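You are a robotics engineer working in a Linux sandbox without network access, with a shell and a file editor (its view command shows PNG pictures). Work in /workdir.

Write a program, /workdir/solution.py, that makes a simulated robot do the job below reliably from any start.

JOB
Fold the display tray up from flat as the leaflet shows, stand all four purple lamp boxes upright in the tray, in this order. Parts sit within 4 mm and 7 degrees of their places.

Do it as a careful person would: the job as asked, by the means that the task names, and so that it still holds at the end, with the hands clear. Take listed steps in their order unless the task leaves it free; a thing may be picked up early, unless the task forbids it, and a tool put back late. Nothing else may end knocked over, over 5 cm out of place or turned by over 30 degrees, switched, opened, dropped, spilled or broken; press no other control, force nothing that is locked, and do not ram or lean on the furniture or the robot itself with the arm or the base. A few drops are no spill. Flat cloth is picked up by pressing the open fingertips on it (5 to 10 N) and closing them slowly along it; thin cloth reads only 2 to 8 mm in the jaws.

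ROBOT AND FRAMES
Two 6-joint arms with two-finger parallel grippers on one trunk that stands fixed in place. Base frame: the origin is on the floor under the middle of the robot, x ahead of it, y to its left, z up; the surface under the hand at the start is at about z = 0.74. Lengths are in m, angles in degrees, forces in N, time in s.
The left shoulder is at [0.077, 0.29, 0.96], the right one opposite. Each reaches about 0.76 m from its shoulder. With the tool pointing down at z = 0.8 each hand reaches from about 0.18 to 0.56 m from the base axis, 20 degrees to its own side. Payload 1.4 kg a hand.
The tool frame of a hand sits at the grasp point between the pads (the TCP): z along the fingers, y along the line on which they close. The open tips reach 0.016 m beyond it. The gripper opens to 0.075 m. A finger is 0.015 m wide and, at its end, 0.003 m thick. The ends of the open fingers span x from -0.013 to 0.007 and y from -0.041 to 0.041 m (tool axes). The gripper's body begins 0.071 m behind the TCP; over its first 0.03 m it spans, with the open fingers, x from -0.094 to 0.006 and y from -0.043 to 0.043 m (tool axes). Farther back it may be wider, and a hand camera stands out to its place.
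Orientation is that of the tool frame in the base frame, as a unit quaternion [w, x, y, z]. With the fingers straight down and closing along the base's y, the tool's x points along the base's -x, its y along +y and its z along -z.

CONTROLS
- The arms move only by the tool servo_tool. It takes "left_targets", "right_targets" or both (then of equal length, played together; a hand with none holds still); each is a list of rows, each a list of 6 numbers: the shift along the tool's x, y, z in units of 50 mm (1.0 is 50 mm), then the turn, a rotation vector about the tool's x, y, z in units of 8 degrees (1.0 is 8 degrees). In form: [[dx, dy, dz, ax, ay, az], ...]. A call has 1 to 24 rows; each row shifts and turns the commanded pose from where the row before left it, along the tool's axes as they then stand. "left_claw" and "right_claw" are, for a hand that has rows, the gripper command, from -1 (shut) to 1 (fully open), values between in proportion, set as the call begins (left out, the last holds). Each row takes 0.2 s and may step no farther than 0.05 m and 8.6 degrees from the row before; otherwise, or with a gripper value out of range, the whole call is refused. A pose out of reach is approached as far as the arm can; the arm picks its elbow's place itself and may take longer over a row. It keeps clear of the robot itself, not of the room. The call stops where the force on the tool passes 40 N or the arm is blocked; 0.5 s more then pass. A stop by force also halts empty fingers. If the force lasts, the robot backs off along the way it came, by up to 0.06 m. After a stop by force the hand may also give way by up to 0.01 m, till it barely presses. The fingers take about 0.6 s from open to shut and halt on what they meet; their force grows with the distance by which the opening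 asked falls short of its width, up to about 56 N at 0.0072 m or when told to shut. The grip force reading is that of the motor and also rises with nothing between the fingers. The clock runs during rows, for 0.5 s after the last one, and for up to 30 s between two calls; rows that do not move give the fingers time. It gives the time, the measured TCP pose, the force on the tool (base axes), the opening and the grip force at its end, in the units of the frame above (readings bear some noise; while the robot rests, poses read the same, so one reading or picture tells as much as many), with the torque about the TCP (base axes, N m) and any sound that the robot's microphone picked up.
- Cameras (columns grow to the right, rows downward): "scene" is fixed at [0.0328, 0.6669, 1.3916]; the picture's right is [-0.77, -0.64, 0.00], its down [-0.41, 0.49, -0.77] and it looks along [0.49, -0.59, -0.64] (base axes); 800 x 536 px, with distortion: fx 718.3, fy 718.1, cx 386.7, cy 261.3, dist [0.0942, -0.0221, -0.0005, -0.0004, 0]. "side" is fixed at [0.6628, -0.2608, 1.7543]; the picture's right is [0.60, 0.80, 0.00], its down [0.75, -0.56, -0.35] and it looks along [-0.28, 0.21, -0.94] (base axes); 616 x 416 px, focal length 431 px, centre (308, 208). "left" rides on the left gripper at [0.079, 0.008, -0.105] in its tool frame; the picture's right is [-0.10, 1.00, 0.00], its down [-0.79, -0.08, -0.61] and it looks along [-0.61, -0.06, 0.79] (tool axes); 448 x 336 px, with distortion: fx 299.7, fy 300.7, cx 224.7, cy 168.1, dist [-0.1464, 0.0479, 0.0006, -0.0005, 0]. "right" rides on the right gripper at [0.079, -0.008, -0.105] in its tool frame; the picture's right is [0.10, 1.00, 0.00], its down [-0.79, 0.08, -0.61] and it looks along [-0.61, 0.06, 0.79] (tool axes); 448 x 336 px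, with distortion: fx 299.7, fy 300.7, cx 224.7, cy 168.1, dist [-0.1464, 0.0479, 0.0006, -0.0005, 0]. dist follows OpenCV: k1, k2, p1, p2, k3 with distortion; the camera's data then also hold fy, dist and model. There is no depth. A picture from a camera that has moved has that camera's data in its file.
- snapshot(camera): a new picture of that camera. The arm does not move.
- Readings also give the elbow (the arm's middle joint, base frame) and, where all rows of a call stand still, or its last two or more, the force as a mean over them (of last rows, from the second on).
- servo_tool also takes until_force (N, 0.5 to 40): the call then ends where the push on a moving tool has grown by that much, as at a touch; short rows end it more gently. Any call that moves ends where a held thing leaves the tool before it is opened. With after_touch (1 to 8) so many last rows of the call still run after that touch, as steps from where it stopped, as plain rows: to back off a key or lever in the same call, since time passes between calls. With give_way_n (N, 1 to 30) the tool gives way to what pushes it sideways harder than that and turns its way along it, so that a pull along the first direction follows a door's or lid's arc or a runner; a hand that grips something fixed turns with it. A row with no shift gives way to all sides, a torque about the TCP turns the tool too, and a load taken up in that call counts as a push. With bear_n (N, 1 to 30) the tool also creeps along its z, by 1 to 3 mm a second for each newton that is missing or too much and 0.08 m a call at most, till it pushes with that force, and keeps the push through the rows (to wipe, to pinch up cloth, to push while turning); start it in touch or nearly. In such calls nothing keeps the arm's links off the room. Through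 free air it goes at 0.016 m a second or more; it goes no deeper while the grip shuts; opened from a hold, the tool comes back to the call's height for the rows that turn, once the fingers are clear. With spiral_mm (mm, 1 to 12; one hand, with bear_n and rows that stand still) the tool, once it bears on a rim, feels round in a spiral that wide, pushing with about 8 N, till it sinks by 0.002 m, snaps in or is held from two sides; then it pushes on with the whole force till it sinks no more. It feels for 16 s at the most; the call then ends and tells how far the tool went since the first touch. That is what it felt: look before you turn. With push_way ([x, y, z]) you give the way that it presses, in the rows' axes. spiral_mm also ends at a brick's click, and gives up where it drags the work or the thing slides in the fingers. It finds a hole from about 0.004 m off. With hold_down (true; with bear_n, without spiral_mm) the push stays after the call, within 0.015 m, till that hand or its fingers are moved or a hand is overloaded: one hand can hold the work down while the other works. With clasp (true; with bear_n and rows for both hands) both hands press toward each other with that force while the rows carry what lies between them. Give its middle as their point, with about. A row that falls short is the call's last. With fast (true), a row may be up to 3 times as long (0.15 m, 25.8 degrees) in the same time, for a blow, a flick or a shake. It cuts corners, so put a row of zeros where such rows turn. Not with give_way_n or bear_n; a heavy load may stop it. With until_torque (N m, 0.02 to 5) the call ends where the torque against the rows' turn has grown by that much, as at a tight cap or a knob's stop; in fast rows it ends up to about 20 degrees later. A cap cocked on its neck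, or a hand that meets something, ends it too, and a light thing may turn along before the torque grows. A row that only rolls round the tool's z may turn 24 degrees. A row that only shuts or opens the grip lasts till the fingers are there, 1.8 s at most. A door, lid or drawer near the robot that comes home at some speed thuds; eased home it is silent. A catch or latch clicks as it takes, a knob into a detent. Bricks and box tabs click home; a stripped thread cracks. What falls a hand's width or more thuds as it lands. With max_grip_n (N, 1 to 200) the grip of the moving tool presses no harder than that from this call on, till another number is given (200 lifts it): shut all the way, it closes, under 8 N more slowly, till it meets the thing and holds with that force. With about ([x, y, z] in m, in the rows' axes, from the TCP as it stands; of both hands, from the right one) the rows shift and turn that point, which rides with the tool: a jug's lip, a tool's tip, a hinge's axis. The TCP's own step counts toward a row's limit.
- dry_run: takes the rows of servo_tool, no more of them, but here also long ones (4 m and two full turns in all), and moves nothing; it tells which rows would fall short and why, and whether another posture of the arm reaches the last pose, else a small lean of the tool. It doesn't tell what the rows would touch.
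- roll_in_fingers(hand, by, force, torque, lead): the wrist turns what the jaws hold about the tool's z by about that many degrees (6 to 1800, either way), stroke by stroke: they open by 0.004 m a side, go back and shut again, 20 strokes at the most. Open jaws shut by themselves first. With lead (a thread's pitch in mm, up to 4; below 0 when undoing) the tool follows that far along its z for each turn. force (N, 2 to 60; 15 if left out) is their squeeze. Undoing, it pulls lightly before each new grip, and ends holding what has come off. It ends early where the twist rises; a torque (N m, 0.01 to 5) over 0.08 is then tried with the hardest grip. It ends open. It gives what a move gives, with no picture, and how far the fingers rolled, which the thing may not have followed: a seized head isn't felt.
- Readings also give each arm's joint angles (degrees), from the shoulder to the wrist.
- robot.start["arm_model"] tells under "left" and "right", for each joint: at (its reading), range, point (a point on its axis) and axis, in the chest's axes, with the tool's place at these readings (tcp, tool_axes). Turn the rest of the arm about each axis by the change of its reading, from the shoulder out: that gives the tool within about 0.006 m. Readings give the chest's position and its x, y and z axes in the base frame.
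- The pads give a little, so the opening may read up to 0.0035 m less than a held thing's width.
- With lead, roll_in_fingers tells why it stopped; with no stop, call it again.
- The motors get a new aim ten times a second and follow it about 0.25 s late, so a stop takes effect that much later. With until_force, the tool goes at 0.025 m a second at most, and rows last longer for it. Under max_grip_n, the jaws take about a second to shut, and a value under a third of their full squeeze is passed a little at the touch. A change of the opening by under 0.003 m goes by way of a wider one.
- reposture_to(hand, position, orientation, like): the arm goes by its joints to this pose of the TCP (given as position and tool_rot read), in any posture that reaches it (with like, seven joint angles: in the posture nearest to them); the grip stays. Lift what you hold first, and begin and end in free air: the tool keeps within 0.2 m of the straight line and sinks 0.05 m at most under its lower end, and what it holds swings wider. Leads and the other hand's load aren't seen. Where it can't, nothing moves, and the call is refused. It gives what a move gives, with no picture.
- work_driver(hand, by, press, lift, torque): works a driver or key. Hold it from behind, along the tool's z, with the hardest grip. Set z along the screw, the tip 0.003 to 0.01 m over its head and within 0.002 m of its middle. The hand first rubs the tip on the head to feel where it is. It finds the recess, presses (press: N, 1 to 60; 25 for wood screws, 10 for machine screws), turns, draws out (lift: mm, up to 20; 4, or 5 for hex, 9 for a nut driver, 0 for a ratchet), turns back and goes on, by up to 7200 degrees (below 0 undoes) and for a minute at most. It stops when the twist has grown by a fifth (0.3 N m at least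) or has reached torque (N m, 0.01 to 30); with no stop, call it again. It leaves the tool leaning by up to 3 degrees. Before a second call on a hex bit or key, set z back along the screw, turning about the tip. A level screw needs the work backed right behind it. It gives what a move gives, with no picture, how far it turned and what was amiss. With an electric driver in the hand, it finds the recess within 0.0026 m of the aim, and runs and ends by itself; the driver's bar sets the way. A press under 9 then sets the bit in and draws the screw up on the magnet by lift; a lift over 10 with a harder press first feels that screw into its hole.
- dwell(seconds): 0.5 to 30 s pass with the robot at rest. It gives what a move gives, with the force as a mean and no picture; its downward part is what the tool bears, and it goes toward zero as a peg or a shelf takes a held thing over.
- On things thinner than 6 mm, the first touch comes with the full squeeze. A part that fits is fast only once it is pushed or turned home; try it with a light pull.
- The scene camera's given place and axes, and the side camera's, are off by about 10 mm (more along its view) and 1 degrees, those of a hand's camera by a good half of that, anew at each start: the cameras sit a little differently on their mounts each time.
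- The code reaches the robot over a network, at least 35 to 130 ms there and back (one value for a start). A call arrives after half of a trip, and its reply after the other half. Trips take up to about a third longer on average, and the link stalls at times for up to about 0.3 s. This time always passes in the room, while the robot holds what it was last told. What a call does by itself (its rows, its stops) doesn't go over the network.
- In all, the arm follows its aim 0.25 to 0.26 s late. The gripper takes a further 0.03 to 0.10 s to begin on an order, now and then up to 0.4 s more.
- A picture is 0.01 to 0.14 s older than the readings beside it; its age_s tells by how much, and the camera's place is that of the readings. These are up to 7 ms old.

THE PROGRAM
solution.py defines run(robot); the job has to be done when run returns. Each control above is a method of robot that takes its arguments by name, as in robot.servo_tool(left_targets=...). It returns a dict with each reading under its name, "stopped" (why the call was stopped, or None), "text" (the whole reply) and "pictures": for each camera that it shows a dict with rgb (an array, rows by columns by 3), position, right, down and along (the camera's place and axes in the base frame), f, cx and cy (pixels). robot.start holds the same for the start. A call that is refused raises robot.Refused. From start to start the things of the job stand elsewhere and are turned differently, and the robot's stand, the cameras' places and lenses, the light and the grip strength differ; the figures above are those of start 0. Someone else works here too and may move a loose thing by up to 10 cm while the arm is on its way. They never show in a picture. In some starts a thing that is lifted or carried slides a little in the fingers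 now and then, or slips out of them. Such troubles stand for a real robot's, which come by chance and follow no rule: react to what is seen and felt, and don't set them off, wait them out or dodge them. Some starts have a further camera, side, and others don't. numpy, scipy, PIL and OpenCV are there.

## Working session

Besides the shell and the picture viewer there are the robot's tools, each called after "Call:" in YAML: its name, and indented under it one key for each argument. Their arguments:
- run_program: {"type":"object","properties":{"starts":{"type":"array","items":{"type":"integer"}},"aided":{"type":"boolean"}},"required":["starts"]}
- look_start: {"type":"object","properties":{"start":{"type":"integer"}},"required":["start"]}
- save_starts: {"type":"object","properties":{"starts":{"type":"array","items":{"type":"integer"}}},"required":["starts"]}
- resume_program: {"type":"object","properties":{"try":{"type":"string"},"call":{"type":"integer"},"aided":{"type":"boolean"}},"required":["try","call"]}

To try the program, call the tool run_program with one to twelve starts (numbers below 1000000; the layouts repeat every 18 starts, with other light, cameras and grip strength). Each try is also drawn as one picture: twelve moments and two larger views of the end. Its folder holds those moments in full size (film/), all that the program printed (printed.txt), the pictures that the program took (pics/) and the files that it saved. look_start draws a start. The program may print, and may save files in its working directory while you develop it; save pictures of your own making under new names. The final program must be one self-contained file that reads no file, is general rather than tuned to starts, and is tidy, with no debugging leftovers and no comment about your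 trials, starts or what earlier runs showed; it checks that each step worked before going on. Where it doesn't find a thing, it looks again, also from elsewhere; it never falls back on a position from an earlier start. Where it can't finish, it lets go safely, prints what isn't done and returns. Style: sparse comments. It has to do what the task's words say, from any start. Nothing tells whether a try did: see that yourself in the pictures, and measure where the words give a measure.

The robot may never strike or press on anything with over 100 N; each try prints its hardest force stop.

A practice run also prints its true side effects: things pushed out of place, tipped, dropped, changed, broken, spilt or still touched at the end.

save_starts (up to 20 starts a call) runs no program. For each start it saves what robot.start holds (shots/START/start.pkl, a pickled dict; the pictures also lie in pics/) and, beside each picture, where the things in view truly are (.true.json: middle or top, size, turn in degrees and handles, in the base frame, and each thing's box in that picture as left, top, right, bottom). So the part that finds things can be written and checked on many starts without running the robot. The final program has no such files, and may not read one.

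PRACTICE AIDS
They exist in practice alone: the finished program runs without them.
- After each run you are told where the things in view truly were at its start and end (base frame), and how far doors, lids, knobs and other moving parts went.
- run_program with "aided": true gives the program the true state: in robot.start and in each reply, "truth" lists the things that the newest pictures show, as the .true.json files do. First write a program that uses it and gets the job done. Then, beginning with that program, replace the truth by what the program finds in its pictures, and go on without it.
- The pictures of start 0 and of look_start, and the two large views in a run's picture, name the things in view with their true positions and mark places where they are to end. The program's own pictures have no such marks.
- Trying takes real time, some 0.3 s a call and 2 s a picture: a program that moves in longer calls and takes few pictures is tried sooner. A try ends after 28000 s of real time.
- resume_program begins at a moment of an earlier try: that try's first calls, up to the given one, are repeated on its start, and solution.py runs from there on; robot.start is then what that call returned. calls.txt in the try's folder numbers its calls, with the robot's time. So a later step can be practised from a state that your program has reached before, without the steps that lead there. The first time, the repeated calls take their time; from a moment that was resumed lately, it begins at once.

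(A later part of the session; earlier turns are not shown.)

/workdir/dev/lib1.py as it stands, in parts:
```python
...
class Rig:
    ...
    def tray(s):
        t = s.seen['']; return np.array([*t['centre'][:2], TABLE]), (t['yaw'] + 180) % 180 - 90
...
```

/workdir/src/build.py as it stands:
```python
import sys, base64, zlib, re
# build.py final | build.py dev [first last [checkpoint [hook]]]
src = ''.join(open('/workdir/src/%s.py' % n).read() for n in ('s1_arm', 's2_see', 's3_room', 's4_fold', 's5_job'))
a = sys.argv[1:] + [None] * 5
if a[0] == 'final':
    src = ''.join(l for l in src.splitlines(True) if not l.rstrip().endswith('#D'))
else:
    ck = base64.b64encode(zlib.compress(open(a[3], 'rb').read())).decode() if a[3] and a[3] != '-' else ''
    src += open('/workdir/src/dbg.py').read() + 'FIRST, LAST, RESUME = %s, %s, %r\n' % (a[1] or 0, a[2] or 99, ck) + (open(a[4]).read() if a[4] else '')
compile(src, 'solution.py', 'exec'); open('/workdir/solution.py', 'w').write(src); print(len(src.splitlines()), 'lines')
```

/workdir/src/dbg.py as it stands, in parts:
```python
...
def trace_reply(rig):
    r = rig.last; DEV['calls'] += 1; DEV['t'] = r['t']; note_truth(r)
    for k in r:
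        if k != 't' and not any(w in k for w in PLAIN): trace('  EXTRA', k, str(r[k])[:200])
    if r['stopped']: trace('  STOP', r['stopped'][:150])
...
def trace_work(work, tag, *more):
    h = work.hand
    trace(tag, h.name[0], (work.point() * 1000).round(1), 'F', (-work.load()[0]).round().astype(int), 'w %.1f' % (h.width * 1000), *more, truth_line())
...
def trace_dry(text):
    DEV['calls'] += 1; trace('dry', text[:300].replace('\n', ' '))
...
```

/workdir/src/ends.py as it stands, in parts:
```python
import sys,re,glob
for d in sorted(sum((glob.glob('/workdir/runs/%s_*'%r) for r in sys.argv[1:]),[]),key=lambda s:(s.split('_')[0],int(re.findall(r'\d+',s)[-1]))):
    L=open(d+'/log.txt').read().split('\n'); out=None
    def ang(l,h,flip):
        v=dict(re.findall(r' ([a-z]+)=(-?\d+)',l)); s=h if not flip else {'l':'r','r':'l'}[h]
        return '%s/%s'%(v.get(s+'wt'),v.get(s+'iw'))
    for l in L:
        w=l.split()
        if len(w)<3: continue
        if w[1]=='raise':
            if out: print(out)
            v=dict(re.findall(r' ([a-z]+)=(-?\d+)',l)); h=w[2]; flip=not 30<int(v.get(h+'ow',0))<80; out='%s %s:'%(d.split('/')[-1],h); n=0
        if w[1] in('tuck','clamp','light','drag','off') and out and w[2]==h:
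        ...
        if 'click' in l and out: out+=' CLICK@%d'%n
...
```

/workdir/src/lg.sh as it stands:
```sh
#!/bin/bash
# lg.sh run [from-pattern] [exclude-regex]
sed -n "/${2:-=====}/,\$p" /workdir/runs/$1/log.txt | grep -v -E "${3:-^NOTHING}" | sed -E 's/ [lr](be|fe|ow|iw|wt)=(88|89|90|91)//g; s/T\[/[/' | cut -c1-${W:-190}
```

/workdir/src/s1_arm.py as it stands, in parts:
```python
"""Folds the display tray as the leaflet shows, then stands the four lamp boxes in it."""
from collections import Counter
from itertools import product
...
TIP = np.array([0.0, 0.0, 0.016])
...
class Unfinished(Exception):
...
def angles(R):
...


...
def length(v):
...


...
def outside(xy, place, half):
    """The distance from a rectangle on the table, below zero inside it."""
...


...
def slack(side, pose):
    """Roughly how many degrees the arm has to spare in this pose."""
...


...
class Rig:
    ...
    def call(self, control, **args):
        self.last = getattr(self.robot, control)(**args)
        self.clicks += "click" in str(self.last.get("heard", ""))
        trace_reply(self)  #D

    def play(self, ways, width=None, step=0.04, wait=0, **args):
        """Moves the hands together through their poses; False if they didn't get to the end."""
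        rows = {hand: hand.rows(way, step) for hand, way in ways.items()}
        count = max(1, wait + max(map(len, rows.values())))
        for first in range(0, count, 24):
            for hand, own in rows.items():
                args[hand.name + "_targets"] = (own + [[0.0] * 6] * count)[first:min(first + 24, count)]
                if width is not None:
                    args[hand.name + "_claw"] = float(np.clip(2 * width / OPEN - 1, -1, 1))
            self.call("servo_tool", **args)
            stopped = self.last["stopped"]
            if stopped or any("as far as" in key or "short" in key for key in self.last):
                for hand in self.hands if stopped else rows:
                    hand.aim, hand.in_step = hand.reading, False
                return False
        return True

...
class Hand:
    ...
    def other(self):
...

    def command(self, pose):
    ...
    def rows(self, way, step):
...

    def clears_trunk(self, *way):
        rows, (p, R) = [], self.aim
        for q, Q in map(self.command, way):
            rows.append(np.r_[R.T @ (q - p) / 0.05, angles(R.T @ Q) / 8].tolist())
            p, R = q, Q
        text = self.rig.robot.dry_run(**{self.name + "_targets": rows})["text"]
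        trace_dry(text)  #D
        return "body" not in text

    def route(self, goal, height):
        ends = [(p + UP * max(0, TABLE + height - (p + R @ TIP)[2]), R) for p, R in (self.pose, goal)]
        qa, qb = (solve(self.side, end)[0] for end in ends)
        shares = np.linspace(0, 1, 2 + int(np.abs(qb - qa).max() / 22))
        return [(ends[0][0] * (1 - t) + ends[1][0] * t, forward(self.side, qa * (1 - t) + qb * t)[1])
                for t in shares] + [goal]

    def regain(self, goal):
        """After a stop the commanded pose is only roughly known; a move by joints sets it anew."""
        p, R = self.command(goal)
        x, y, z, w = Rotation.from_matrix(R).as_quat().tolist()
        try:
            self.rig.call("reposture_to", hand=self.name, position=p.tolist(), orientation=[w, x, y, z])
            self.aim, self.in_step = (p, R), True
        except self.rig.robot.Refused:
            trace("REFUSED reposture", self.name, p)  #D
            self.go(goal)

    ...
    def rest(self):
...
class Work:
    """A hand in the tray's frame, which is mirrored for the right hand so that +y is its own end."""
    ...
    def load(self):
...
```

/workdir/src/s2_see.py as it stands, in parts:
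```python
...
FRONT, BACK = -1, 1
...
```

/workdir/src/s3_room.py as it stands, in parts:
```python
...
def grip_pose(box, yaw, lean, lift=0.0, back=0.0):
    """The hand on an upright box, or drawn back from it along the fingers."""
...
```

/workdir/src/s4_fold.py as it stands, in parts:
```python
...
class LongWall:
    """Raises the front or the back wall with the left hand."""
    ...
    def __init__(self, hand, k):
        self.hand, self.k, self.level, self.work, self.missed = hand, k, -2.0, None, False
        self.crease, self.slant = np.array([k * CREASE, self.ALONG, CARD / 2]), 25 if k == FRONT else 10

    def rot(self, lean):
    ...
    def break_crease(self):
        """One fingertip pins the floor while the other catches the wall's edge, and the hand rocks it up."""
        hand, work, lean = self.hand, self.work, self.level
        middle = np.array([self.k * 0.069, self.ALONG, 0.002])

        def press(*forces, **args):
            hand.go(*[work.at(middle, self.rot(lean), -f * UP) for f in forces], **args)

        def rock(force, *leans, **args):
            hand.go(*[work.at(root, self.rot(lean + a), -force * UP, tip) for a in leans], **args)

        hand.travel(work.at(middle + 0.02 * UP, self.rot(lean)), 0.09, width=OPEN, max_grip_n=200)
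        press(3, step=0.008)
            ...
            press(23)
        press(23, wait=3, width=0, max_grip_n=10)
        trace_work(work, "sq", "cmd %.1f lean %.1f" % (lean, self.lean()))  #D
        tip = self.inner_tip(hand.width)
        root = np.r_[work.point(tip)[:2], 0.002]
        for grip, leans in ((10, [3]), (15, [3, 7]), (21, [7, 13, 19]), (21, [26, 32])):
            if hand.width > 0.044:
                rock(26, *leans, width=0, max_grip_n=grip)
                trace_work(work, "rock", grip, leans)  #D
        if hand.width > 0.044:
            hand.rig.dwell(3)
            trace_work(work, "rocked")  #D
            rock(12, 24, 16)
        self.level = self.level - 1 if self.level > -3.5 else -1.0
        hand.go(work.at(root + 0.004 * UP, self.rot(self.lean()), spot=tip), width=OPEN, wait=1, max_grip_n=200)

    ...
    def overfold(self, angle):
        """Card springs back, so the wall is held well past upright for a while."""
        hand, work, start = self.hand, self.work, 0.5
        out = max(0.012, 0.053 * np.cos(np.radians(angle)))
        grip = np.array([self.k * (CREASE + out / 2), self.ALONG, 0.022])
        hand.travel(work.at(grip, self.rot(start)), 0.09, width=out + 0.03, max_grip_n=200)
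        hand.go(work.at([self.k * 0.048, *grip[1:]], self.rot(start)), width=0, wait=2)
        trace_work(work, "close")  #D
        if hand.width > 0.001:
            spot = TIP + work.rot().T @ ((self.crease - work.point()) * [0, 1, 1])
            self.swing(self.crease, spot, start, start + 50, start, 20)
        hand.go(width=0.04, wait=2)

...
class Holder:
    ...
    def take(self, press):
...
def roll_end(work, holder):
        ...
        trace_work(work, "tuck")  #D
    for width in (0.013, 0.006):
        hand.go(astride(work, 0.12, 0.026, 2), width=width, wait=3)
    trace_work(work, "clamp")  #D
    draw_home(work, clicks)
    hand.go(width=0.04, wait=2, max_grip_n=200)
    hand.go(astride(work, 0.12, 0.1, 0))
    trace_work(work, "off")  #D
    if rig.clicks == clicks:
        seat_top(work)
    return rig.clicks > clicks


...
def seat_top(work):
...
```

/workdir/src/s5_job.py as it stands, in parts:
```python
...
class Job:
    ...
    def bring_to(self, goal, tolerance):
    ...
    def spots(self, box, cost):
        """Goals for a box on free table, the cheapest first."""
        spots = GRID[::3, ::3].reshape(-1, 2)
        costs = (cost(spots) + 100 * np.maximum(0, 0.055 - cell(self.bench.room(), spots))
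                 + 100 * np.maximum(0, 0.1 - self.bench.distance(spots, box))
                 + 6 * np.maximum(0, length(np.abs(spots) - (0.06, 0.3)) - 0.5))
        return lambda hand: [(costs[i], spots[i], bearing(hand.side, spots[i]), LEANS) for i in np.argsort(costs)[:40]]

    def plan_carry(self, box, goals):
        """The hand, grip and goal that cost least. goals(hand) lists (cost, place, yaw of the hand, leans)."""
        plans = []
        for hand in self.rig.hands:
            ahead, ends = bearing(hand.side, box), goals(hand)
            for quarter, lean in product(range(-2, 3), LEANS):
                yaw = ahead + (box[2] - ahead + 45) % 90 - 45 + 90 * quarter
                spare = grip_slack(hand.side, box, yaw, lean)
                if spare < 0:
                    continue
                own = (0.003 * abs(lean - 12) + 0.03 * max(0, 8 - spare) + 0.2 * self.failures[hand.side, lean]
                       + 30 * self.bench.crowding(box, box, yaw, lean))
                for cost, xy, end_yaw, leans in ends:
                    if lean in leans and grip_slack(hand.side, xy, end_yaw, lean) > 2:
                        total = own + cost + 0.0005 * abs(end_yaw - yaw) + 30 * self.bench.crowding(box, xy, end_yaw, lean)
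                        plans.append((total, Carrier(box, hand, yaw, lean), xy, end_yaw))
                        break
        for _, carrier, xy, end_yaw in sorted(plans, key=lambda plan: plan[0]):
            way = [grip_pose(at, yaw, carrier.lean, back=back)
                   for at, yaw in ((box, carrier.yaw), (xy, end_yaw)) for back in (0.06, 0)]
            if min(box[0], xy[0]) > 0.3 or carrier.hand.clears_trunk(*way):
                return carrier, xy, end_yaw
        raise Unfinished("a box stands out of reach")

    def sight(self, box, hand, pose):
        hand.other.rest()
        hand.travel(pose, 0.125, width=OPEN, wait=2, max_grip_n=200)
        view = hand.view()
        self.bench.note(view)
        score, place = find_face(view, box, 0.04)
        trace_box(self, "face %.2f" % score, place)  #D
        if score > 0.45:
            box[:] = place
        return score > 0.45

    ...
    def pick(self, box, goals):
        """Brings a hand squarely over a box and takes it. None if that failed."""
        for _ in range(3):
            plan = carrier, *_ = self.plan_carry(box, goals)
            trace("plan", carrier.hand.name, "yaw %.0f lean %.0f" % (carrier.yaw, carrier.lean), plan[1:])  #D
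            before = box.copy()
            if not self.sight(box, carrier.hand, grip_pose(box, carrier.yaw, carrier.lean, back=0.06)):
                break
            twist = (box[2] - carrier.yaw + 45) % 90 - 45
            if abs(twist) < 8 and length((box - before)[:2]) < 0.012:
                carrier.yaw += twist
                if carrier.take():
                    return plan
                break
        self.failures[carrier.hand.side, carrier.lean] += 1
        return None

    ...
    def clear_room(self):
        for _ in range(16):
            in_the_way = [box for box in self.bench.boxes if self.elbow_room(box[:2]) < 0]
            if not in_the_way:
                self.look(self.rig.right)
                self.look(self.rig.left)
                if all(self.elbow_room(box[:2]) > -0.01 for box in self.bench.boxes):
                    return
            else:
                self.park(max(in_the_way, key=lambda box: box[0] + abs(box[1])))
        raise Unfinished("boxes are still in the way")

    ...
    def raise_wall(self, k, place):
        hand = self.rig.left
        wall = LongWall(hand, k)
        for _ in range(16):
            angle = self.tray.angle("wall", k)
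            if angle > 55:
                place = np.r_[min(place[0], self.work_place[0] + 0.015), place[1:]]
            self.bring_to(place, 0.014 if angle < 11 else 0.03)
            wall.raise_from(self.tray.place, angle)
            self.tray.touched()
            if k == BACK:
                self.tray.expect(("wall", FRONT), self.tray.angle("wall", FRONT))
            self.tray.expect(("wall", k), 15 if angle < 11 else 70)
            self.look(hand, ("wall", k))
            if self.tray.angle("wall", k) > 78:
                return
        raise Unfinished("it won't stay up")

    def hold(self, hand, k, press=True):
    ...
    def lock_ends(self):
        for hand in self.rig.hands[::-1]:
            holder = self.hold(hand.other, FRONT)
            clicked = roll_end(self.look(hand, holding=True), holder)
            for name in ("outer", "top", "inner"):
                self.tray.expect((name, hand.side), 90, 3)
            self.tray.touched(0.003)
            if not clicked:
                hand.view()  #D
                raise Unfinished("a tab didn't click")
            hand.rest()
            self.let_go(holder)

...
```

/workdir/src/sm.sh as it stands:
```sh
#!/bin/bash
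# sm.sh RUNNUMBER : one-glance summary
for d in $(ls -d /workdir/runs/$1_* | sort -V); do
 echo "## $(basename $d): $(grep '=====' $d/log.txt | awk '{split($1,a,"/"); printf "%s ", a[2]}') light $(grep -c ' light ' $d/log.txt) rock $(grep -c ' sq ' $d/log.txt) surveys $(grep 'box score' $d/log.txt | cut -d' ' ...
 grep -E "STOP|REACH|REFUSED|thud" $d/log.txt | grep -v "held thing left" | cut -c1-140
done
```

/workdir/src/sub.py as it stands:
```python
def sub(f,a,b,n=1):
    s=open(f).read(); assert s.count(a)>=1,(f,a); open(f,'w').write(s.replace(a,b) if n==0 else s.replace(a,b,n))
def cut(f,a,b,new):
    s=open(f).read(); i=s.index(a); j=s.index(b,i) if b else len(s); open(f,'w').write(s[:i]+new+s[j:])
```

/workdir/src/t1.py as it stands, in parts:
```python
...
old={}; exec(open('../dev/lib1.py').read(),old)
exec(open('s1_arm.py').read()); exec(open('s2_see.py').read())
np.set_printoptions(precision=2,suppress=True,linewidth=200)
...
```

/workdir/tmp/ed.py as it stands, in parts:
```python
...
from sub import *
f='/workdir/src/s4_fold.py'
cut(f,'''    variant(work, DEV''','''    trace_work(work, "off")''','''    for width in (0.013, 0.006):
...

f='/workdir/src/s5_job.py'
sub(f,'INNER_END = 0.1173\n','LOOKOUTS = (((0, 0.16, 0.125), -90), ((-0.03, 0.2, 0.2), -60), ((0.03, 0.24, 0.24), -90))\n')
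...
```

```bash
cd /workdir/src; python3 - <<'E'
from sub import *
# (a) any stop rebases
sub('s1_arm.py','''        trace_reply(self)  #D
''','''        trace_reply(self)  #D
        if self.last["stopped"]:
            for hand in self.hands:
                hand.aim, hand.in_step = hand.reading, False
''')
sub('s1_arm.py','''            stopped = self.last["stopped"]
            if stopped or any("as far as" in key or "short" in key for key in self.last):
                for hand in self.hands if stopped else rows:
                    hand.aim, hand.in_step = hand.reading, False
                return False
''','''            if self.last["stopped"] or any("as far as" in key or "short" in key for key in self.last):
                for hand in rows:
                    hand.aim, hand.in_step = hand.reading, False
                return False
''')
sub('s1_arm.py','''            self.aim, self.in_step = (p, R), True
''','''            if not self.rig.last["stopped"]:
                self.aim, self.in_step = (p, R), True
''')
# (d) trunk
cut('s1_arm.py','    def clears_trunk','    def route','''    def clears_trunk(self, way, margin):
        rows, (p, R) = [], self.aim
        for q, Q in (self.command((point - [margin, 0, 0], rot)) for point, rot in way):
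            rows.append(np.r_[R.T @ (q - p) / 0.05, angles(R.T @ Q) / 8].tolist())
            p, R = q, Q
        self.other.rest()
        text = self.rig.robot.dry_run(**{self.name + "_targets": rows})["text"]
        trace_dry(text)  #D
        return "fall short" not in text

''')
cut('s5_job.py','        for _, carrier, xy, end_yaw in sorted(plans','    def sight','''        for margin, (_, carrier, xy, end_yaw) in product((0.025, 0.008), sorted(plans, key=lambda plan: plan[0])):
            way = [grip_pose(at, yaw, carrier.lean, back=back)
                   for at, yaw in ((box, carrier.yaw), (xy, end_yaw)) for back in (0.06, 0) if at[0] < 0.3]
            if not way or carrier.hand.clears_trunk(way, margin):
                return carrier, xy, end_yaw
        raise Unfinished("a box stands out of reach")

''')
sub('s5_job.py','''                 + 6 * np.maximum(0, length(np.abs(spots) - (0.06, 0.3)) - 0.5))''','''                 + 6 * np.maximum(0, length(np.abs(spots) - (0.06, 0.3)) - 0.5)
                 + 10 * np.maximum(0, 0.1 - outside(spots, np.zeros(3), (0.17, 0.28))))''')
sub('s5_job.py','''                if carrier.take():
                    return plan''','''                if carrier.take():
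                    self.failures.clear()
                    return plan''')
# (c) crease
sub('s4_fold.py','''        self.hand, self.k, self.level, self.work, self.missed = hand, k, -2.0, None, False
''','''        self.hand, self.k, self.work, self.missed = hand, k, None, False
        self.insets = deque((0.0012, 0.0032, -0.001, 0.005))
''')
sub('s4_fold.py','''        hand, work, lean = self.hand, self.work, self.level
        middle = np.array([self.k * 0.069, self.ALONG, 0.002])
''','''        hand, work, lean = self.hand, self.work, -2.0
        middle = np.array([self.k * (0.069 - self.insets[0]) + 0.001, self.ALONG, 0.002])
''')
sub('s4_fold.py','''                trace_work(work, "rock", grip, leans)  #D
''','''                trace_work(work, "rock", grip, leans)  #D
                if grip == 15 and hand.width < 0.058:
                    self.insets.rotate(-1)
''')
sub('s4_fold.py','''        self.level = self.level - 1 if self.level > -3.5 else -1.0
''','')
sub('s1_arm.py','from collections import Counter','from collections import Counter, deque')
# (b) overfold
sub('s4_fold.py','start, start + 50, start, 20)','start, start + (55 if self.k == FRONT else 46), start, 20)')
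sub('s5_job.py','''            if self.tray.angle("wall", k) > 78:
                return''','''            if self.tray.angle("wall", k) > (82 if k == FRONT else 75) - attempt / 2 and angle > 55:
                return''')
sub('s5_job.py','''        for _ in range(16):
            angle = self.tray.angle("wall", k)''','''        for attempt in range(18):
            angle = self.tray.angle("wall", k)''')
sub('s5_job.py','''            holder = self.hold(hand.other, FRONT)
            clicked''','''            holder = self.hold(hand.other, BACK)
            clicked''')
sub('s4_fold.py','''    if rig.clicks == clicks:
        seat_top(work)
''','')
E
grep -h " dry " ../runs/05[01]_*/log.txt | grep -v "fall short" | head -2 | cut -c1-200
cat > t5.py <<'E'
from off import *
job,_=load('051_start10')
for x in (0.36,0.385,0.41,0.435):
  for yaw in (0,10,20):
    w=LongWall(job.rig.left,FRONT); w.work=Work(job.rig.left,np.array([x,0,yaw])); out=[]
    for a in (50,55,58):
        R=w.rot(a); spot=TIP+w.rot(0.5).T@np.array([0,0,-0.02])
        out.append(round(slack(1,w.work.at(w.crease,R,spot=spot)),1))
    print(x,yaw,out)
E
python3 t5.py | grep -v REACH
```

```text
35/57 dry every row is in reach
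412/754 dry every row is in reach
0.36 0 [np.float64(-0.9), np.float64(-10.3), np.float64(-16.8)]
0.36 10 [np.float64(14.6), np.float64(6.4), np.float64(1.1)]
0.36 20 [np.float64(32.0), np.float64(24.4), np.float64(19.5)]
0.385 0 [np.float64(-9.8), np.float64(-24.0), np.float64(-27.7)]
0.385 10 [np.float64(7.8), np.float64(-1.3), np.float64(-7.3)]
0.385 20 [np.float64(25.8), np.float64(17.7), np.float64(12.5)]
0.41 0 [np.float64(-22.1), np.float64(-26.1), np.float64(-28.5)]
0.41 10 [np.float64(-0.2), np.float64(-11.4), np.float64(-20.7)]
0.41 20 [np.float64(19.2), np.float64(10.5), np.float64(4.8)]
0.435 0 [np.float64(-22.8), np.float64(-26.8), np.float64(-29.2)]
0.435 10 [np.float64(-12.1), np.float64(-21.1), np.float64(-23.8)]
0.435 20 [np.float64(11.8), np.float64(1.9), np.float64(-4.9)]
```

```bash
cd /workdir/src; python3 - <<'E'
from sub import *
sub('s5_job.py','''            if angle > 55:
                place = np.r_[min(place[0], self.work_place[0] + 0.015), place[1:]]
            self.bring_to(place, 0.014 if angle < 11 else 0.03)''','''            if angle > 55 and k == FRONT:
                place = np.array([min(place[0], 0.4), 0, 22])
            self.bring_to(place, 0.014 if angle < 11 else 0.025)''')
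E
python3 build.py dev
```

```text
1502 lines
```

Call:
run_program:
  starts: [8,10,15,16]
  aided: true

```text
start 8: the program ran to its end; ended at 1065 s after 588 calls; force stops 0; side effects: none; picture: runs/052_start8/film.png
truly, at the start (base frame, m): display tray middle [0.517, 0.008, 0.741], turned -126.0 degrees; purple lamp box middle [0.613, 0.399, 0.788], turned 17.0 degrees; purple lamp box middle [0.413, 0.233, 0.788], turned 7.0 degrees; purple lamp box middle [0.453, -0.329, 0.788], turned 126.0 degrees; purple lamp box middle [0.577, -0.255, 0.788], turned -71.0 degrees; display tray right inner wall middle [0.393, -0.163, 0.741], turned to -0.0 degrees (shut 90.0, open 0.0); display tray right wall top middle [0.41, -0.14, 0.741], turned to -0.0 degrees (shut 90.0, open 0.0); display tray right back ear middle [0.492, -0.149, 0.741], turned to 0.0 degrees (shut 90.0, open 0.0)
truly, at the end (base frame, m): display tray middle [0.387, 0.011, 0.741], turned -84.0 degrees; purple lamp box middle [0.613, 0.399, 0.788], turned 17.0 degrees; purple lamp box middle [0.387, 0.513, 0.788], turned 32.0 degrees; purple lamp box middle [0.496, -0.488, 0.788], turned 156.0 degrees; purple lamp box middle [0.681, -0.322, 0.788], turned -93.0 degrees; display tray right wall top middle [0.4, -0.111, 0.795], turned to 90.1 degrees (shut 90.0, open 0.0); display tray right front ear middle [0.371, -0.113, 0.768], turned to 89.3 degrees (shut 90.0, open 0.0); display tray left wall top middle [0.375, 0.134, 0.794], turned to 91.5 degrees (shut 90.0, open 0.0); display tray right outer wall middle [0.4, -0.114, 0.768], turned to 89.4 degrees (shut 90.0, open 0.0); display tray left front ear middle [0.346, 0.131, 0.768], turned to 89.3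 degrees (shut 90.0, open 0.0); display tray right inner wall middle [0.4, -0.107, 0.769], turned to 89.1 degrees (shut 90.0, open 0.0); display tray left outer wall middle [0.374, 0.137, 0.768], turned to 89.4 degrees (shut 90.0, open 0.0); display tray left inner wall middle [0.375, 0.13, 0.769], turned to 87.8 degrees (shut 90.0, open 0.0); display tray right back ear middle [0.426, -0.108, 0.766], turned to 89.4 degrees (shut 90.0, open 0.0); display tray left back ear middle [0.401, 0.136, 0.766], turned to 89.4 degrees (shut 90.0, open 0.0); display tray front wall middle [0.339, 0.006, 0.768], turned to 85.1 degrees (shut 90.0, open 0.0)
truly, parts that move: display tray right inner wall turns from 90 (shut) to 0 (open) degrees: -0 at the start, -0 to 111.9 on the way, 89.1 at the end; display tray right wall top turns from 90 (shut) to 0 (open) degrees: -0 at the start, -0.1 to 97.1 on the way, 90.1 at the end; display tray right back ear turns from 90 (shut) to 0 (open) degrees: 0 at the start, 0 to 145.1 on the way, 89.4 at the end; display tray right front ear turns from 90 (shut) to 0 (open) degrees: 0 at the start, -14 to 139.9 on the way, 89.3 at the end; display tray right outer wall turns from 90 (shut) to 0 (open) degrees: 0 at the start, 0 to 90.5 on the way, 89.4 at the end; display tray front wall turns from 90 (shut) to 0 (open) degrees: -0 at the start, -0 to 143.2 on the way, 85.1 at the end; display tray left front ear turns from 90 (shut) to 0 (open) degrees: 0 at the start, -14 to 141.9 on the way, 89.3 at the end; display tray left outer wall turns from 90 (shut) to 0 (open) degrees: 0 at the start, -0.1 to 90.5 on the way, 89.4 at the end
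Stopped while standing the boxes in the tray: only 0 of the four are in. Not done: standing the boxes in the tray.

start 10: the program ran to its end; ended at 838 s after 461 calls; force stops 0; side effects: none; picture: runs/052_start10/film.png
truly, at the start (base frame, m): display tray middle [0.446, -0.045, 0.741], turned -79.0 degrees; purple lamp box middle [0.259, 0.069, 0.788], turned 120.0 degrees; purple lamp box middle [0.492, 0.241, 0.788], turned 106.0 degrees; purple lamp box middle [0.327, -0.347, 0.788], turned 111.0 degrees; purple lamp box middle [0.366, -0.457, 0.788], turned 82.0 degrees; display tray left front ear middle [0.348, 0.08, 0.741], turned to 0.0 degrees (shut 90.0, open 0.0); display tray right front ear middle [0.404, -0.199, 0.741], turned to 0.0 degrees (shut 90.0, open 0.0); display tray right inner wall middle [0.488, -0.253, 0.741], turned to -0.0 degrees (shut 90.0, open 0.0); display tray right wall top middle [0.482, -0.224, 0.741], turned to -0.0 degrees (shut 90.0, open 0.0); display tray right outer wall middle [0.476, -0.195, 0.741], turned to 0.0 degrees (shut 90.0, open 0.0); display tray left outer wall middle [0.416, 0.104, 0.741], turned to 0.0 degrees (shut 90.0, open 0.0); display tray front wall middle [0.374, -0.06, 0.741], turned to -0.0 degrees (shut 90.0, open 0.0); display tray left wall top middle [0.41, 0.133, 0.741], turned to -0.0 degrees (shut 90.0, open 0.0); display tray left inner wall middle [0.404, 0.162, 0.741], turned to -0.0 degrees (shut 90.0, open 0.0); display tray right back ear middle [0.544, -0.171, 0.741], turned to 0.0 degrees (shut 90.0, open 0.0); display tray left back ear middle [0.488, 0.108, 0.741], turned to 0.0 degrees (shut 90.0, open 0.0)
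truly, at the end (base frame, m): display tray middle [0.382, -0.004, 0.741], turned -88.0 degrees; purple lamp box middle [0.38, 0.028, 0.791], turned 92.0 degrees; purple lamp box middle [0.379, 0.084, 0.791], turned 2.0 degrees; purple lamp box middle [0.383, -0.037, 0.791], turned -178.0 degrees; purple lamp box middle [0.385, -0.093, 0.791], turned 92.0 degrees; display tray right wall top middle [0.387, -0.126, 0.795], turned to 90.1 degrees (shut 90.0, open 0.0); display tray right front ear middle [0.358, -0.127, 0.768], turned to 89.3 degrees (shut 90.0, open 0.0); display tray left wall top middle [0.377, 0.119, 0.794], turned to 91.5 degrees (shut 90.0, open 0.0); display tray right outer wall middle [0.387, -0.13, 0.768], turned to 89.4 degrees (shut 90.0, open 0.0); display tray left front ear middle [0.348, 0.118, 0.768], turned to 89.3 degrees (shut 90.0, open 0.0); display tray right inner wall middle [0.387, -0.122, 0.769], turned to 89.1 degrees (shut 90.0, open 0.0); display tray left outer wall middle [0.377, 0.122, 0.768], turned to 89.5 degrees (shut 90.0, open 0.0); display tray right back ear middle [0.413, -0.125, 0.766], turned to 89.4 degrees (shut 90.0, open 0.0); display tray left inner wall middle [0.377, 0.115, 0.769], turned to 87.7 degrees (shut 90.0, open 0.0); display tray left back ear middle [0.403, 0.12, 0.766], turned to 89.4 degrees (shut 90.0, open 0.0); display tray front wall middle [0.333, -0.006, 0.768], turned to 84.9 degrees (shut 90.0, open 0.0)
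truly, parts that move: display tray left front ear turns from 90 (shut) to 0 (open) degrees: 0 at the start, -14.5 to 142.8 on the way, 89.3 at the end; display tray right front ear turns from 90 (shut) to 0 (open) degrees: 0 at the start, -14.5 to 138.2 on the way, 89.3 at the end; display tray right inner wall turns from 90 (shut) to 0 (open) degrees: -0 at the start, -0 to 111.7 on the way, 89.1 at the end; display tray right wall top turns from 90 (shut) to 0 (open) degrees: -0 at the start, -0 to 96.2 on the way, 90.1 at the end; display tray right outer wall turns from 90 (shut) to 0 (open) degrees: 0 at the start, 0 to 90.5 on the way, 89.4 at the end; display tray left outer wall turns from 90 (shut) to 0 (open) degrees: 0 at the start, 0 to 90.5 on the way, 89.5 at the end; display tray front wall turns from 90 (shut) to 0 (open) degrees: -0 at the start, -0 to 143.4 on the way, 84.9 at the end; display tray left wall top turns from 90 (shut) to 0 (open) degrees: -0 at the start, -0.1 to 97.1 on the way, 91.5 at the end

start 15: the program ran to its end; ended at 875 s after 491 calls; force stops 1, the hardest at 40 N; side effects: none; picture: runs/052_start15/film.png
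truly, at the start (base frame, m): display tray middle [0.363, -0.128, 0.741], turned -84.0 degrees; purple lamp box middle [0.495, 0.204, 0.788], turned 86.0 degrees; purple lamp box middle [0.42, 0.282, 0.788], turned 172.0 degrees; purple lamp box middle [0.61, -0.486, 0.788], turned -166.0 degrees; purple lamp box middle [0.282, -0.524, 0.788], turned 2.0 degrees; display tray right inner wall middle [0.384, -0.339, 0.741], turned to -0.0 degrees (shut 90.0, open 0.0); display tray right front ear middle [0.306, -0.277, 0.741], turned to 0.0 degrees (shut 90.0, open 0.0); display tray right wall top middle [0.381, -0.31, 0.741], turned to -0.0 degrees (shut 90.0, open 0.0); display tray left inner wall middle [0.342, 0.082, 0.741], turned to -0.0 degrees (shut 90.0, open 0.0); display tray right outer wall middle [0.378, -0.28, 0.741], turned to 0.0 degrees (shut 90.0, open 0.0); display tray left wall top middle [0.345, 0.053, 0.741], turned to -0.0 degrees (shut 90.0, open 0.0); display tray right back ear middle [0.448, -0.263, 0.741], turned to 0.0 degrees (shut 90.0, open 0.0); display tray left outer wall middle [0.348, 0.024, 0.741], turned to 0.0 degrees (shut 90.0, open 0.0); display tray left front ear middle [0.278, 0.007, 0.741], turned to 0.0 degrees (shut 90.0, open 0.0); display tray left back ear middle [0.42, 0.02, 0.741], turned to 0.0 degrees (shut 90.0, open 0.0)
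truly, at the end (base frame, m): display tray middle [0.369, -0.012, 0.741], turned -87.0 degrees; purple lamp box middle [0.36, 0.077, 0.791], turned 3.0 degrees; purple lamp box middle [0.365, 0.023, 0.791], turned 93.0 degrees; purple lamp box middle [0.371, -0.1, 0.791], turned -176.0 degrees; purple lamp box middle [0.371, -0.044, 0.791], turned 93.0 degrees; display tray right wall top middle [0.375, -0.134, 0.795], turned to 90.3 degrees (shut 90.0, open 0.0); display tray right front ear middle [0.347, -0.136, 0.768], turned to 89.3 degrees (shut 90.0, open 0.0); display tray right outer wall middle [0.376, -0.138, 0.768], turned to 89.4 degrees (shut 90.0, open 0.0); display tray left wall top middle [0.362, 0.111, 0.794], turned to 91.1 degrees (shut 90.0, open 0.0); display tray right inner wall middle [0.375, -0.131, 0.769], turned to 88.9 degrees (shut 90.0, open 0.0); display tray left front ear middle [0.333, 0.109, 0.768], turned to 89.3 degrees (shut 90.0, open 0.0); display tray left outer wall middle [0.361, 0.114, 0.768], turned to 89.5 degrees (shut 90.0, open 0.0); display tray right back ear middle [0.401, -0.133, 0.766], turned to 89.4 degrees (shut 90.0, open 0.0); display tray left inner wall middle [0.362, 0.107, 0.769], turned to 88.1 degrees (shut 90.0, open 0.0); display tray left back ear middle [0.388, 0.112, 0.766], turned to 89.4 degrees (shut 90.0, open 0.0); display tray front wall middle [0.32, -0.015, 0.768], turned to 85.7 degrees (shut 90.0, open 0.0)
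truly, parts that move: display tray right inner wall turns from 90 (shut) to 0 (open) degrees: -0 at the start, -0.1 to 110.4 on the way, 88.9 at the end; display tray right front ear turns from 90 (shut) to 0 (open) degrees: 0 at the start, -16 to 145.7 on the way, 89.3 at the end; display tray right wall top turns from 90 (shut) to 0 (open) degrees: -0 at the start, -0 to 98.9 on the way, 90.3 at the end; display tray left inner wall turns from 90 (shut) to 0 (open) degrees: -0 at the start, -0.1 to 111.6 on the way, 88.1 at the end; display tray right outer wall turns from 90 (shut) to 0 (open) degrees: 0 at the start, -0.1 to 90.5 on the way, 89.4 at the end; display tray left wall top turns from 90 (shut) to 0 (open) degrees: -0 at the start, -0.1 to 98.8 on the way, 91.1 at the end; display tray right back ear turns from 90 (shut) to 0 (open) degrees: 0 at the start, -1.6 to 137.1 on the way, 89.4 at the end; display tray left outer wall turns from 90 (shut) to 0 (open) degrees: 0 at the start, 0 to 90.5 on the way, 89.5 at the end

start 16: the program ran to its end; ended at 772 s after 434 calls; force stops 0; side effects: none; picture: runs/052_start16/film.png
truly, at the start (base frame, m): display tray middle [0.356, 0.003, 0.741], turned -100.0 degrees; purple lamp box middle [0.556, 0.165, 0.788], turned 80.0 degrees; purple lamp box middle [0.503, 0.361, 0.788], turned -171.0 degrees; purple lamp box middle [0.546, -0.193, 0.788], turned -86.0 degrees; purple lamp box middle [0.536, -0.336, 0.788], turned -127.0 degrees; display tray right outer wall middle [0.33, -0.148, 0.741], turned to 0.0 degrees (shut 90.0, open 0.0); display tray left wall top middle [0.387, 0.183, 0.741], turned to -0.0 degrees (shut 90.0, open 0.0); display tray right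 wall top middle [0.325, -0.177, 0.741], turned to -0.0 degrees (shut 90.0, open 0.0); display tray left outer wall middle [0.382, 0.153, 0.741], turned to 0.0 degrees (shut 90.0, open 0.0); display tray right back ear middle [0.402, -0.15, 0.741], turned to 0.0 degrees (shut 90.0, open 0.0); display tray left inner wall middle [0.392, 0.211, 0.741], turned to -0.0 degrees (shut 90.0, open 0.0); display tray left front ear middle [0.309, 0.155, 0.741], turned to 0.0 degrees (shut 90.0, open 0.0); display tray right inner wall middle [0.32, -0.206, 0.741], turned to -0.0 degrees (shut 90.0, open 0.0); display tray right front ear middle [0.262, -0.126, 0.741], turned to 0.0 degrees (shut 90.0, open 0.0); display tray left back ear middle [0.45, 0.131, 0.741], turned to 0.0 degrees (shut 90.0, open 0.0); display tray back wall middle [0.428, -0.01, 0.741], turned to -0.0 degrees (shut 90.0, open 0.0)
truly, at the end (base frame, m): display tray middle [0.361, -0.012, 0.741], turned -89.0 degrees; purple lamp box middle [0.36, 0.077, 0.791], turned 2.0 degrees; purple lamp box middle [0.358, 0.022, 0.791], turned 92.0 degrees; purple lamp box middle [0.36, -0.041, 0.791], turned 2.0 degrees; purple lamp box middle [0.362, -0.101, 0.791], turned -89.0 degrees; display tray right wall top middle [0.363, -0.135, 0.795], turned to 90.4 degrees (shut 90.0, open 0.0); display tray left wall top middle [0.358, 0.111, 0.795], turned to 90.4 degrees (shut 90.0, open 0.0); display tray right front ear middle [0.334, -0.135, 0.768], turned to 89.3 degrees (shut 90.0, open 0.0); display tray left front ear middle [0.329, 0.11, 0.768], turned to 89.3 degrees (shut 90.0, open 0.0); display tray right outer wall middle [0.364, -0.138, 0.768], turned to 89.4 degrees (shut 90.0, open 0.0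); display tray left outer wall middle [0.358, 0.114, 0.768], turned to 89.4 degrees (shut 90.0, open 0.0); display tray right inner wall middle [0.363, -0.131, 0.769], turned to 88.8 degrees (shut 90.0, open 0.0); display tray left inner wall middle [0.358, 0.107, 0.769], turned to 88.8 degrees (shut 90.0, open 0.0); display tray left back ear middle [0.384, 0.111, 0.766], turned to 89.4 degrees (shut 90.0, open 0.0); display tray right back ear middle [0.389, -0.134, 0.766], turned to 89.4 degrees (shut 90.0, open 0.0); display tray front wall middle [0.312, -0.013, 0.768], turned to 84.6 degrees (shut 90.0, open 0.0)
truly, parts that move: display tray right outer wall turns from 90 (shut) to 0 (open) degrees: 0 at the start, -0.1 to 90.5 on the way, 89.4 at the end; display tray left wall top turns from 90 (shut) to 0 (open) degrees: -0 at the start, -0 to 96.2 on the way, 90.4 at the end; display tray right wall top turns from 90 (shut) to 0 (open) degrees: -0 at the start, -0.5 to 95 on the way, 90.4 at the end; display tray left outer wall turns from 90 (shut) to 0 (open) degrees: 0 at the start, 0 to 90.5 on the way, 89.4 at the end; display tray right back ear turns from 90 (shut) to 0 (open) degrees: 0 at the start, 0 to 145.1 on the way, 89.4 at the end; display tray left inner wall turns from 90 (shut) to 0 (open) degrees: -0 at the start, -0.1 to 111.7 on the way, 88.8 at the end; display tray left front ear turns from 90 (shut) to 0 (open) degrees: 0 at the start, -14.1 to 138.3 on the way, 89.3 at the end; display tray right inner wall turns from 90 (shut) to 0 (open) degrees: -0 at the start, -0 to 111.6 on the way, 88.8 at the end
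```

```bash
cd /workdir/src; ./sm.sh 052; python3 ends.py 052; python3 walls.py 052; W=170 ./lg.sh 052_start8 "standing the" "fit|box score" | head -24; grep -E "parked|took" ../runs/052_start8/log.txt | cut -c1-120
```

```text
## 052_start8: 0 18 101 291 398 573 672 710 1058  light 2 rock 4 surveys 2 takes 7 | Stopped while standing the boxes in the tray: only 0 of the four are in. Not done: standing the boxes in the tray.
## 052_start10: 0 18 131 225 312 489 590 628 831  light 2 rock 2 surveys 2 takes 8 | 
## 052_start15: 0 19 76 279 387 561 664 700 868  light 3 rock 4 surveys 1 takes 7 | 
59/96   STOP stopped in row 14 (right hand): the force on the tool passed its limit at 40 N (the readings are from after the stop); the comm
## 052_start16: 0 17 100 196 303 477 581 619 765  light 3 rock 3 surveys 1 takes 7 | 
052_start8 r: t 96/40 t 97/61 c(y119 z24 w8.8) 68/112 l(10) 69/111 CLICK@4 d 81/99 o 81/98
052_start8 l: t 98/38 t 96/63 c(y123 z23 w8.8) 69/111 l(5) 69/111 CLICK@4 d 90/90 o 89/90
052_start10 r: t 96/40 t 96/63 c(y121 z25 w8.5) 68/112 l(11) 70/110 CLICK@4 d 82/99 o 81/98
052_start10 l: t 97/37 t 97/61 c(y123 z24 w8.6) 79/102 CLICK@3 l(31) 80/100 o 80/99
052_start15 r: t 99/33 t 99/58 c(y122 z28 w8.6) 70/110 l(9) 70/110 CLICK@4 d 88/93 o 87/92
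052_start15 l: t 99/37 t 98/61 c(y121 z22 w8.6) 68/112 l(26) 73/107 l(7) 70/110 CLICK@5 d 88/93 o 87/92
052_start16 r: t 95/43 t 94/68 c(y122 z21 w8.5) 68/112 l(9) 70/110 CLICK@4 d 86/95 o 85/94
052_start16 l: t 96/39 t 95/61 c(y122 z24 w8.8) 70/110 l(35) 68/112 l(10) 69/111 CLICK@5 d 86/95 o 85/94
052_start8 |  B(-1.2,-1.6,w69,66,49,17)>0 B(-1.0,-1.5,w70,69,69,63,36)>7 B(-0.8,-1.4,w71,71,70,65,56)>19 c(w16)>60 c(w2)>86 |  B(-2.5,-3.1,w69,69,68,62,52)>12 c(w17)>43 c(w2)>69 c(w2)>78
052_start10 |  B(-0.9,-1.4,w68,68,67,65,16)>14 c(w21)>60 c(w2)>86 |  B(-2.4,-2.9,w67,67,67,62,54)>14 c(w11)>61 c(w2)>78
052_start15 |  !)>0 B(-0.6,-1.1,w65,65,64,51,6)>8 B(-0.5,-1.1,w68,68,67,57,49)>20 c(w17)>33 c(w2)>74 c(w2)>87 |  B(-2.1,-2.7,w67,67,67,42)>8 B(-2.1,-2.7,w68,68,67,57,49)>16 c(w12)>60 c(w2)>80
052_start16 |  B(-0.8,-1.4,w69,69,68,66,57)>14 c(w21)>59 c(w2)>86 |  B(-2.1,-3.0,w69,69,68,49,33)>6 B(-1.9,-2.7,w70,70,69,66,58)>18 c(w9)>60 c(w2)>79
371/710 ===== standing the boxes in the tray | bw=91 fw=85 lwt=92 [0.387, 0.011, 6, 0] [-2.2 -0.2 -0.7 -4.6 -2.2  1.5 -0.   0.1 -0.1] [-2.9  0.2 -0.4  2.9 -0.9  0.  -0.1 
375/716 face 0.99 [ 0.577 -0.347 -4.399] err [-11.9 -31.7] yaw -3 z 0.788 tilt 0
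375/716 plan right yaw -4 lean 25 (array([ 0.399, -0.087]), np.float64(92.47588166830273))
377/718 face 0.42 [ 0.581 -0.342 79.601] err [-99.5 -20.3] yaw -7 z 0.788 tilt 0
381/727 face 0.52 [ 0.59  -0.345 79.601] err [-90.5 -22.6] yaw -7 z 0.788 tilt 0
381/727 plan right yaw -10 lean 25 (array([ 0.399, -0.086]), np.float64(92.55685514307027))
383/728 face 0.54 [ 0.584 -0.355 87.101] err [-96.5 -33. ] yaw 0 z 0.788 tilt 0
383/728 plan right yaw -3 lean 12 (array([ 0.399, -0.086]), np.float64(92.55685514307027))
385/731 face 0.23 [  0.613  -0.349 174.101] err [-67.9 -27. ] yaw -3 z 0.788 tilt 0
389/740 face 0.55 [ 0.592 -0.347 82.601] err [-89.1 -24.7] yaw -4 z 0.788 tilt 0
389/740 plan right yaw -7 lean 25 (array([ 0.398, -0.086]), np.float64(92.58608855746596))
391/741 face 0.52 [ 0.587 -0.339 81.101] err [-94.4 -17.1] yaw -6 z 0.788 tilt 0
392/743 down [-0.2  0.7  0.7]
394/747 took None [ 0.587 -0.339 81.101] 0.0 err [-94.4 -17.1] yaw -6 z 0.788 tilt 0
400/760 face 0.58 [ 0.593 -0.344 78.101] err [-87.7 -21.7] yaw -9 z 0.788 tilt 0
400/760 plan right yaw -12 lean 25 (array([ 0.398, -0.085]), np.float64(92.58231626249393))
402/761 face 0.56 [ 0.589 -0.335 76.601] err [-92.3 -13.4] yaw -10 z 0.788 tilt 0
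403/763 down [-0.6 -0.3  2. ]
405/767 took None [ 0.589 -0.335 76.601] 0.0 err [-92.3 -13.4] yaw -10 z 0.788 tilt 0
411/779 face 0.55 [ 0.592 -0.359 90.101] err [-88.6 -37.4] yaw 3 z 0.788 tilt 0
411/779 plan right yaw 0 lean 25 (array([ 0.398, -0.085]), np.float64(92.53702134842226))
413/781 face 0.54 [  0.586  -0.349 175.601] err [-94.6 -27. ] yaw -1 z 0.788 tilt 0
413/781 plan right yaw -4 lean 25 (array([ 0.398, -0.085]), np.float64(92.53702134842226))
415/783 face 0.43 [  0.583  -0.342 261.101] err [-97.6 -19.6] yaw -6 z 0.788 tilt 0
25/41 took [248.837 105.56 ] [ 0.565 -0.275 15.   ] 0.0525 err [-10.8 -19.3] yaw -3 z 0.789 tilt 0
31/48 parked 0.98 [ 0.578 -0.337 -4.399] err [-11.2 -22. ] yaw -3 z 0.788 tilt 0
38/58 took [248.404 107.445] [ 0.443 -0.34  33.   ] 0.0525 err [-12.5 -12.3] yaw -2 z 0.789 tilt 0
44/66 parked 0.96 [  0.477  -0.505 -26.288] err [-19.2 -16.6] yaw -2 z 0.788 tilt 0
52/78 took [233.162 122.03 ] [0.432 0.218 4.5  ] 0.0525 err [ 18.8 -14.8] yaw -2 z 0.789 tilt 0
58/88 parked 1.00 [ 0.416  0.499 29.396] err [ 29.  -14.3] yaw -3 z 0.788 tilt 0
394/747 took None [ 0.587 -0.339 81.101] 0.0 err [-94.4 -17.1] yaw -6 z 0.788 tilt 0
405/767 took None [ 0.589 -0.335 76.601] 0.0 err [-92.3 -13.4] yaw -10 z 0.788 tilt 0
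424/799 took None [  0.588  -0.338 168.101] 0.0 err [-93.2 -15.7] yaw -9 z 0.788 tilt 0
465/870 took None [  0.589  -0.336 168.101] 0.0 err [-92.  -14.3] yaw -9 z 0.788 tilt 0
```

```bash
cd /workdir/src; grep -h -E " (face|parked|stowed) " ../runs/05[012]_*/log.txt | awk '{k=$2; s=int($3*10)/10; c[k" "s]++} END {for (x in c) print x, c[x]}' | sort | tr '\n' ';'; echo; grep -E " (face|parked|stowed) 0.[5678]" ../runs/05[012]_*/log.txt | grep -v 052_start8 | cut -c9-150 | head -20; W=220 ./lg.sh 052_start15 "raising the front" | head -16; sed -n '55,62p' ../runs/052_start15/calls.txt | cut -c1-200
```

```text
face 0.1 8;face 0.2 2;face 0.3 4;face 0.4 22;face 0.5 38;face 0.6 4;face 0.7 6;face 0.8 23;face 0.9 67;face 1 225;parked 0.7 1;parked 0.8 5;parked 0.9 10;parked 1 53;stowed 0.6 1;stowed 0.7 8;stowed 0.8 7;stowed 0.9 10;stowed 1 30;
050_start2/log.txt:44/68 parked 0.87 [  0.401  -0.508 -31.088] err [-14.2  -4.8] yaw -0 z 0.788 tilt 0
050_start2/log.txt:403/741 parked 0.83 [0.397 0.304 2.343] err [-2.6 -2.8] yaw 0 z 0.788 tilt 0
050_start2/log.txt:453/811 stowed 0.77 [  0.384   0.018 -85.551] [0.001 0.032] [0.    0.032] err [-5.  -5.4] yaw 0 z 0.791 tilt 0
050_start3/log.txt:58/94 parked 0.77 [0.567 0.347 5.654] err [-13.4   2.1] yaw 1 z 0.788 tilt 0
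050_start3/log.txt:454/846 face 0.73 [0.567 0.349 7.154] err [-13.4   4.4] yaw 2 z 0.788 tilt 0
050_start3/log.txt:456/848 face 0.75 [0.566 0.348 5.654] err [-14.3   3.2] yaw 1 z 0.788 tilt 0
050_start3/log.txt:500/912 stowed 0.81 [ 0.398 -0.045 89.188] [ 0.001 -0.032] [ 0.002 -0.032] err [-9.2  7.1] yaw 1 z 0.791 tilt 0
050_start5/log.txt:404/736 stowed 0.82 [  0.365   0.032 -85.617] [-0.     0.032] [-0.001  0.033] err [ 7.7 -7.2] yaw 0 z 0.791 tilt 0
050_start5/log.txt:429/770 stowed 0.87 [ 0.372 -0.087 92.171] [ 0.001 -0.089] [ 0.001 -0.089] err [ 4.3 -4.4] yaw -1 z 0.791 tilt 0
050_start7/log.txt:415/756 stowed 0.75 [  0.402   0.027 -88.647] [-0.002  0.032] [-0.002  0.034] err [-7.8  7.7] yaw 1 z 0.791 tilt 0
050_start8/log.txt:42/64 face 0.85 [ 0.597 -0.213 18.   ] err [ -6.3 -23.3] yaw -3 z 0.788 tilt 0
051_start10/log.txt:390/709 face 0.82 [  0.199  -0.11  131.976] err [ -1.5 -12. ] yaw -1 z 0.788 tilt 0
051_start10/log.txt:403/725 face 0.83 [  0.199  -0.11  133.476] err [ -0.8 -12. ] yaw 0 z 0.788 tilt 0
051_start10/log.txt:463/784 face 0.81 [  0.198  -0.109 131.976] err [ -2.4 -11.3] yaw -1 z 0.788 tilt 0
051_start10/log.txt:481/801 face 0.84 [  0.199  -0.11  131.976] err [ -1.  -11.5] yaw -1 z 0.788 tilt 0
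051_start10/log.txt:541/861 face 0.77 [  0.199  -0.11  133.476] err [ -1.2 -11.7] yaw 0 z 0.788 tilt 0
051_start10/log.txt:575/890 face 0.85 [  0.198  -0.11  131.976] err [ -1.9 -11.9] yaw -1 z 0.788 tilt 0
051_start10/log.txt:591/906 face 0.79 [  0.198  -0.11  131.976] err [ -1.9 -12.1] yaw -1 z 0.788 tilt 0
051_start10/log.txt:651/964 face 0.86 [  0.198  -0.11  133.476] err [ -1.7 -12.1] yaw 0 z 0.788 tilt 0
051_start10/log.txt:686/1003 face 0.82 [  0.198  -0.11  133.476] err [ -2.4 -12.1] yaw 0 z 0.788 tilt 0
50/76 ===== raising the front wall |  [0.363, -0.128, 6, 0] [ 0.4  0.5 -0.8  1.2  0.5  0.9  0.8 -0.8 -0.2] [ 0.6 -0.3  0.   0.1  0.5 -1.2 -0.4  0.1 -0.1]
52/80 drag [array([ 0., -0.,  2.]), array([ 1.,  0., -0.])] [array([  0.   ,   0.   , -43.019]), array([ 0.   ,  0.   , 11.615])] {1: -1, -1: -1} |  [0.363, -0.128, 6, 0]
53/84 drag [array([ 7., -3.,  1.]), array([ -9., -11.,   1.])] |  [0.405, -0.022, 11, 0]
54/85 drag [array([3., 1., 1.]), array([-2., -2.,  2.])] |  [0.41, -0.013, 12, 0]
58/92 fit l sur 4 hits 174 sh 0.96  [0.411 -0.010 12.3] |  [0.41, -0.013, 12, 0]
59/96   STOP stopped in row 14 (right hand): the force on the tool passed its limit at 40 N (the readings are from after the stop); the commanded pose is now the m
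62/99 drag [array([-0., -0., -0.]), array([ 9.,  2., 51.])] [array([  0.  ,   0.  , -19.58]), array([ 0.   ,  0.   , 18.623])] {1: 1, -1: 1} |  [0.41, -0.013, 12, 0]
63/101 drag [array([8., 1., 0.]), array([-11.,  10.,   8.])] |  [0.397, -0.016, 17, 0]
64/102 drag [array([-1.,  1.,  0.]), array([-1.,  7.,  5.])] |  [0.393, -0.017, 19, 0]
68/110 fit l sur 1 hits 142 sh 0.98  [0.394 -0.017 19.3] |  [0.393, -0.017, 19, 0]
71/115 land l [-71.8  90.9   2.2] F [ -1   1 -22] w 74.8 lean -1.1 |  [0.393, -0.017, 19, 0]
74/122 sq l [-69.   91.5   2.1] F [  1   1 -23] w 64.8 cmd -0.6 lean -1.1 |  [0.392, -0.018, 19, 0]
75/123 rock l [-69.8  91.7   3.2] F [  1   1 -24] w 64.7 10 [3] | fw=3 [0.392, -0.018, 19, 0]
76/124 rock l [-68.8  92.    5.1] F [  3  -1 -26] w 64.4 15 [3, 7] | fw=8 [0.392, -0.018, 19, 0]
77/126 rock l [-69.6  92.4  11.1] F [  0   3 -25] w 50.8 21 [7, 13, 19] | fw=5 [0.392, -0.018, 19, 0]
78/128 rock l [-50.3  92.    5.3] F [ -5   2 -21] w 6.5 21 [26, 32] | fw=5 [0.392, -0.018, 19, 0]
55 87.3 s servo_tool
56 89.7 s servo_tool
57 91.8 s servo_tool
58 91.8 s snapshot
59 95.5 s servo_tool
60 96.2 s reposture_to
61 97.0 s reposture_to
62 98.6 s servo_tool
```

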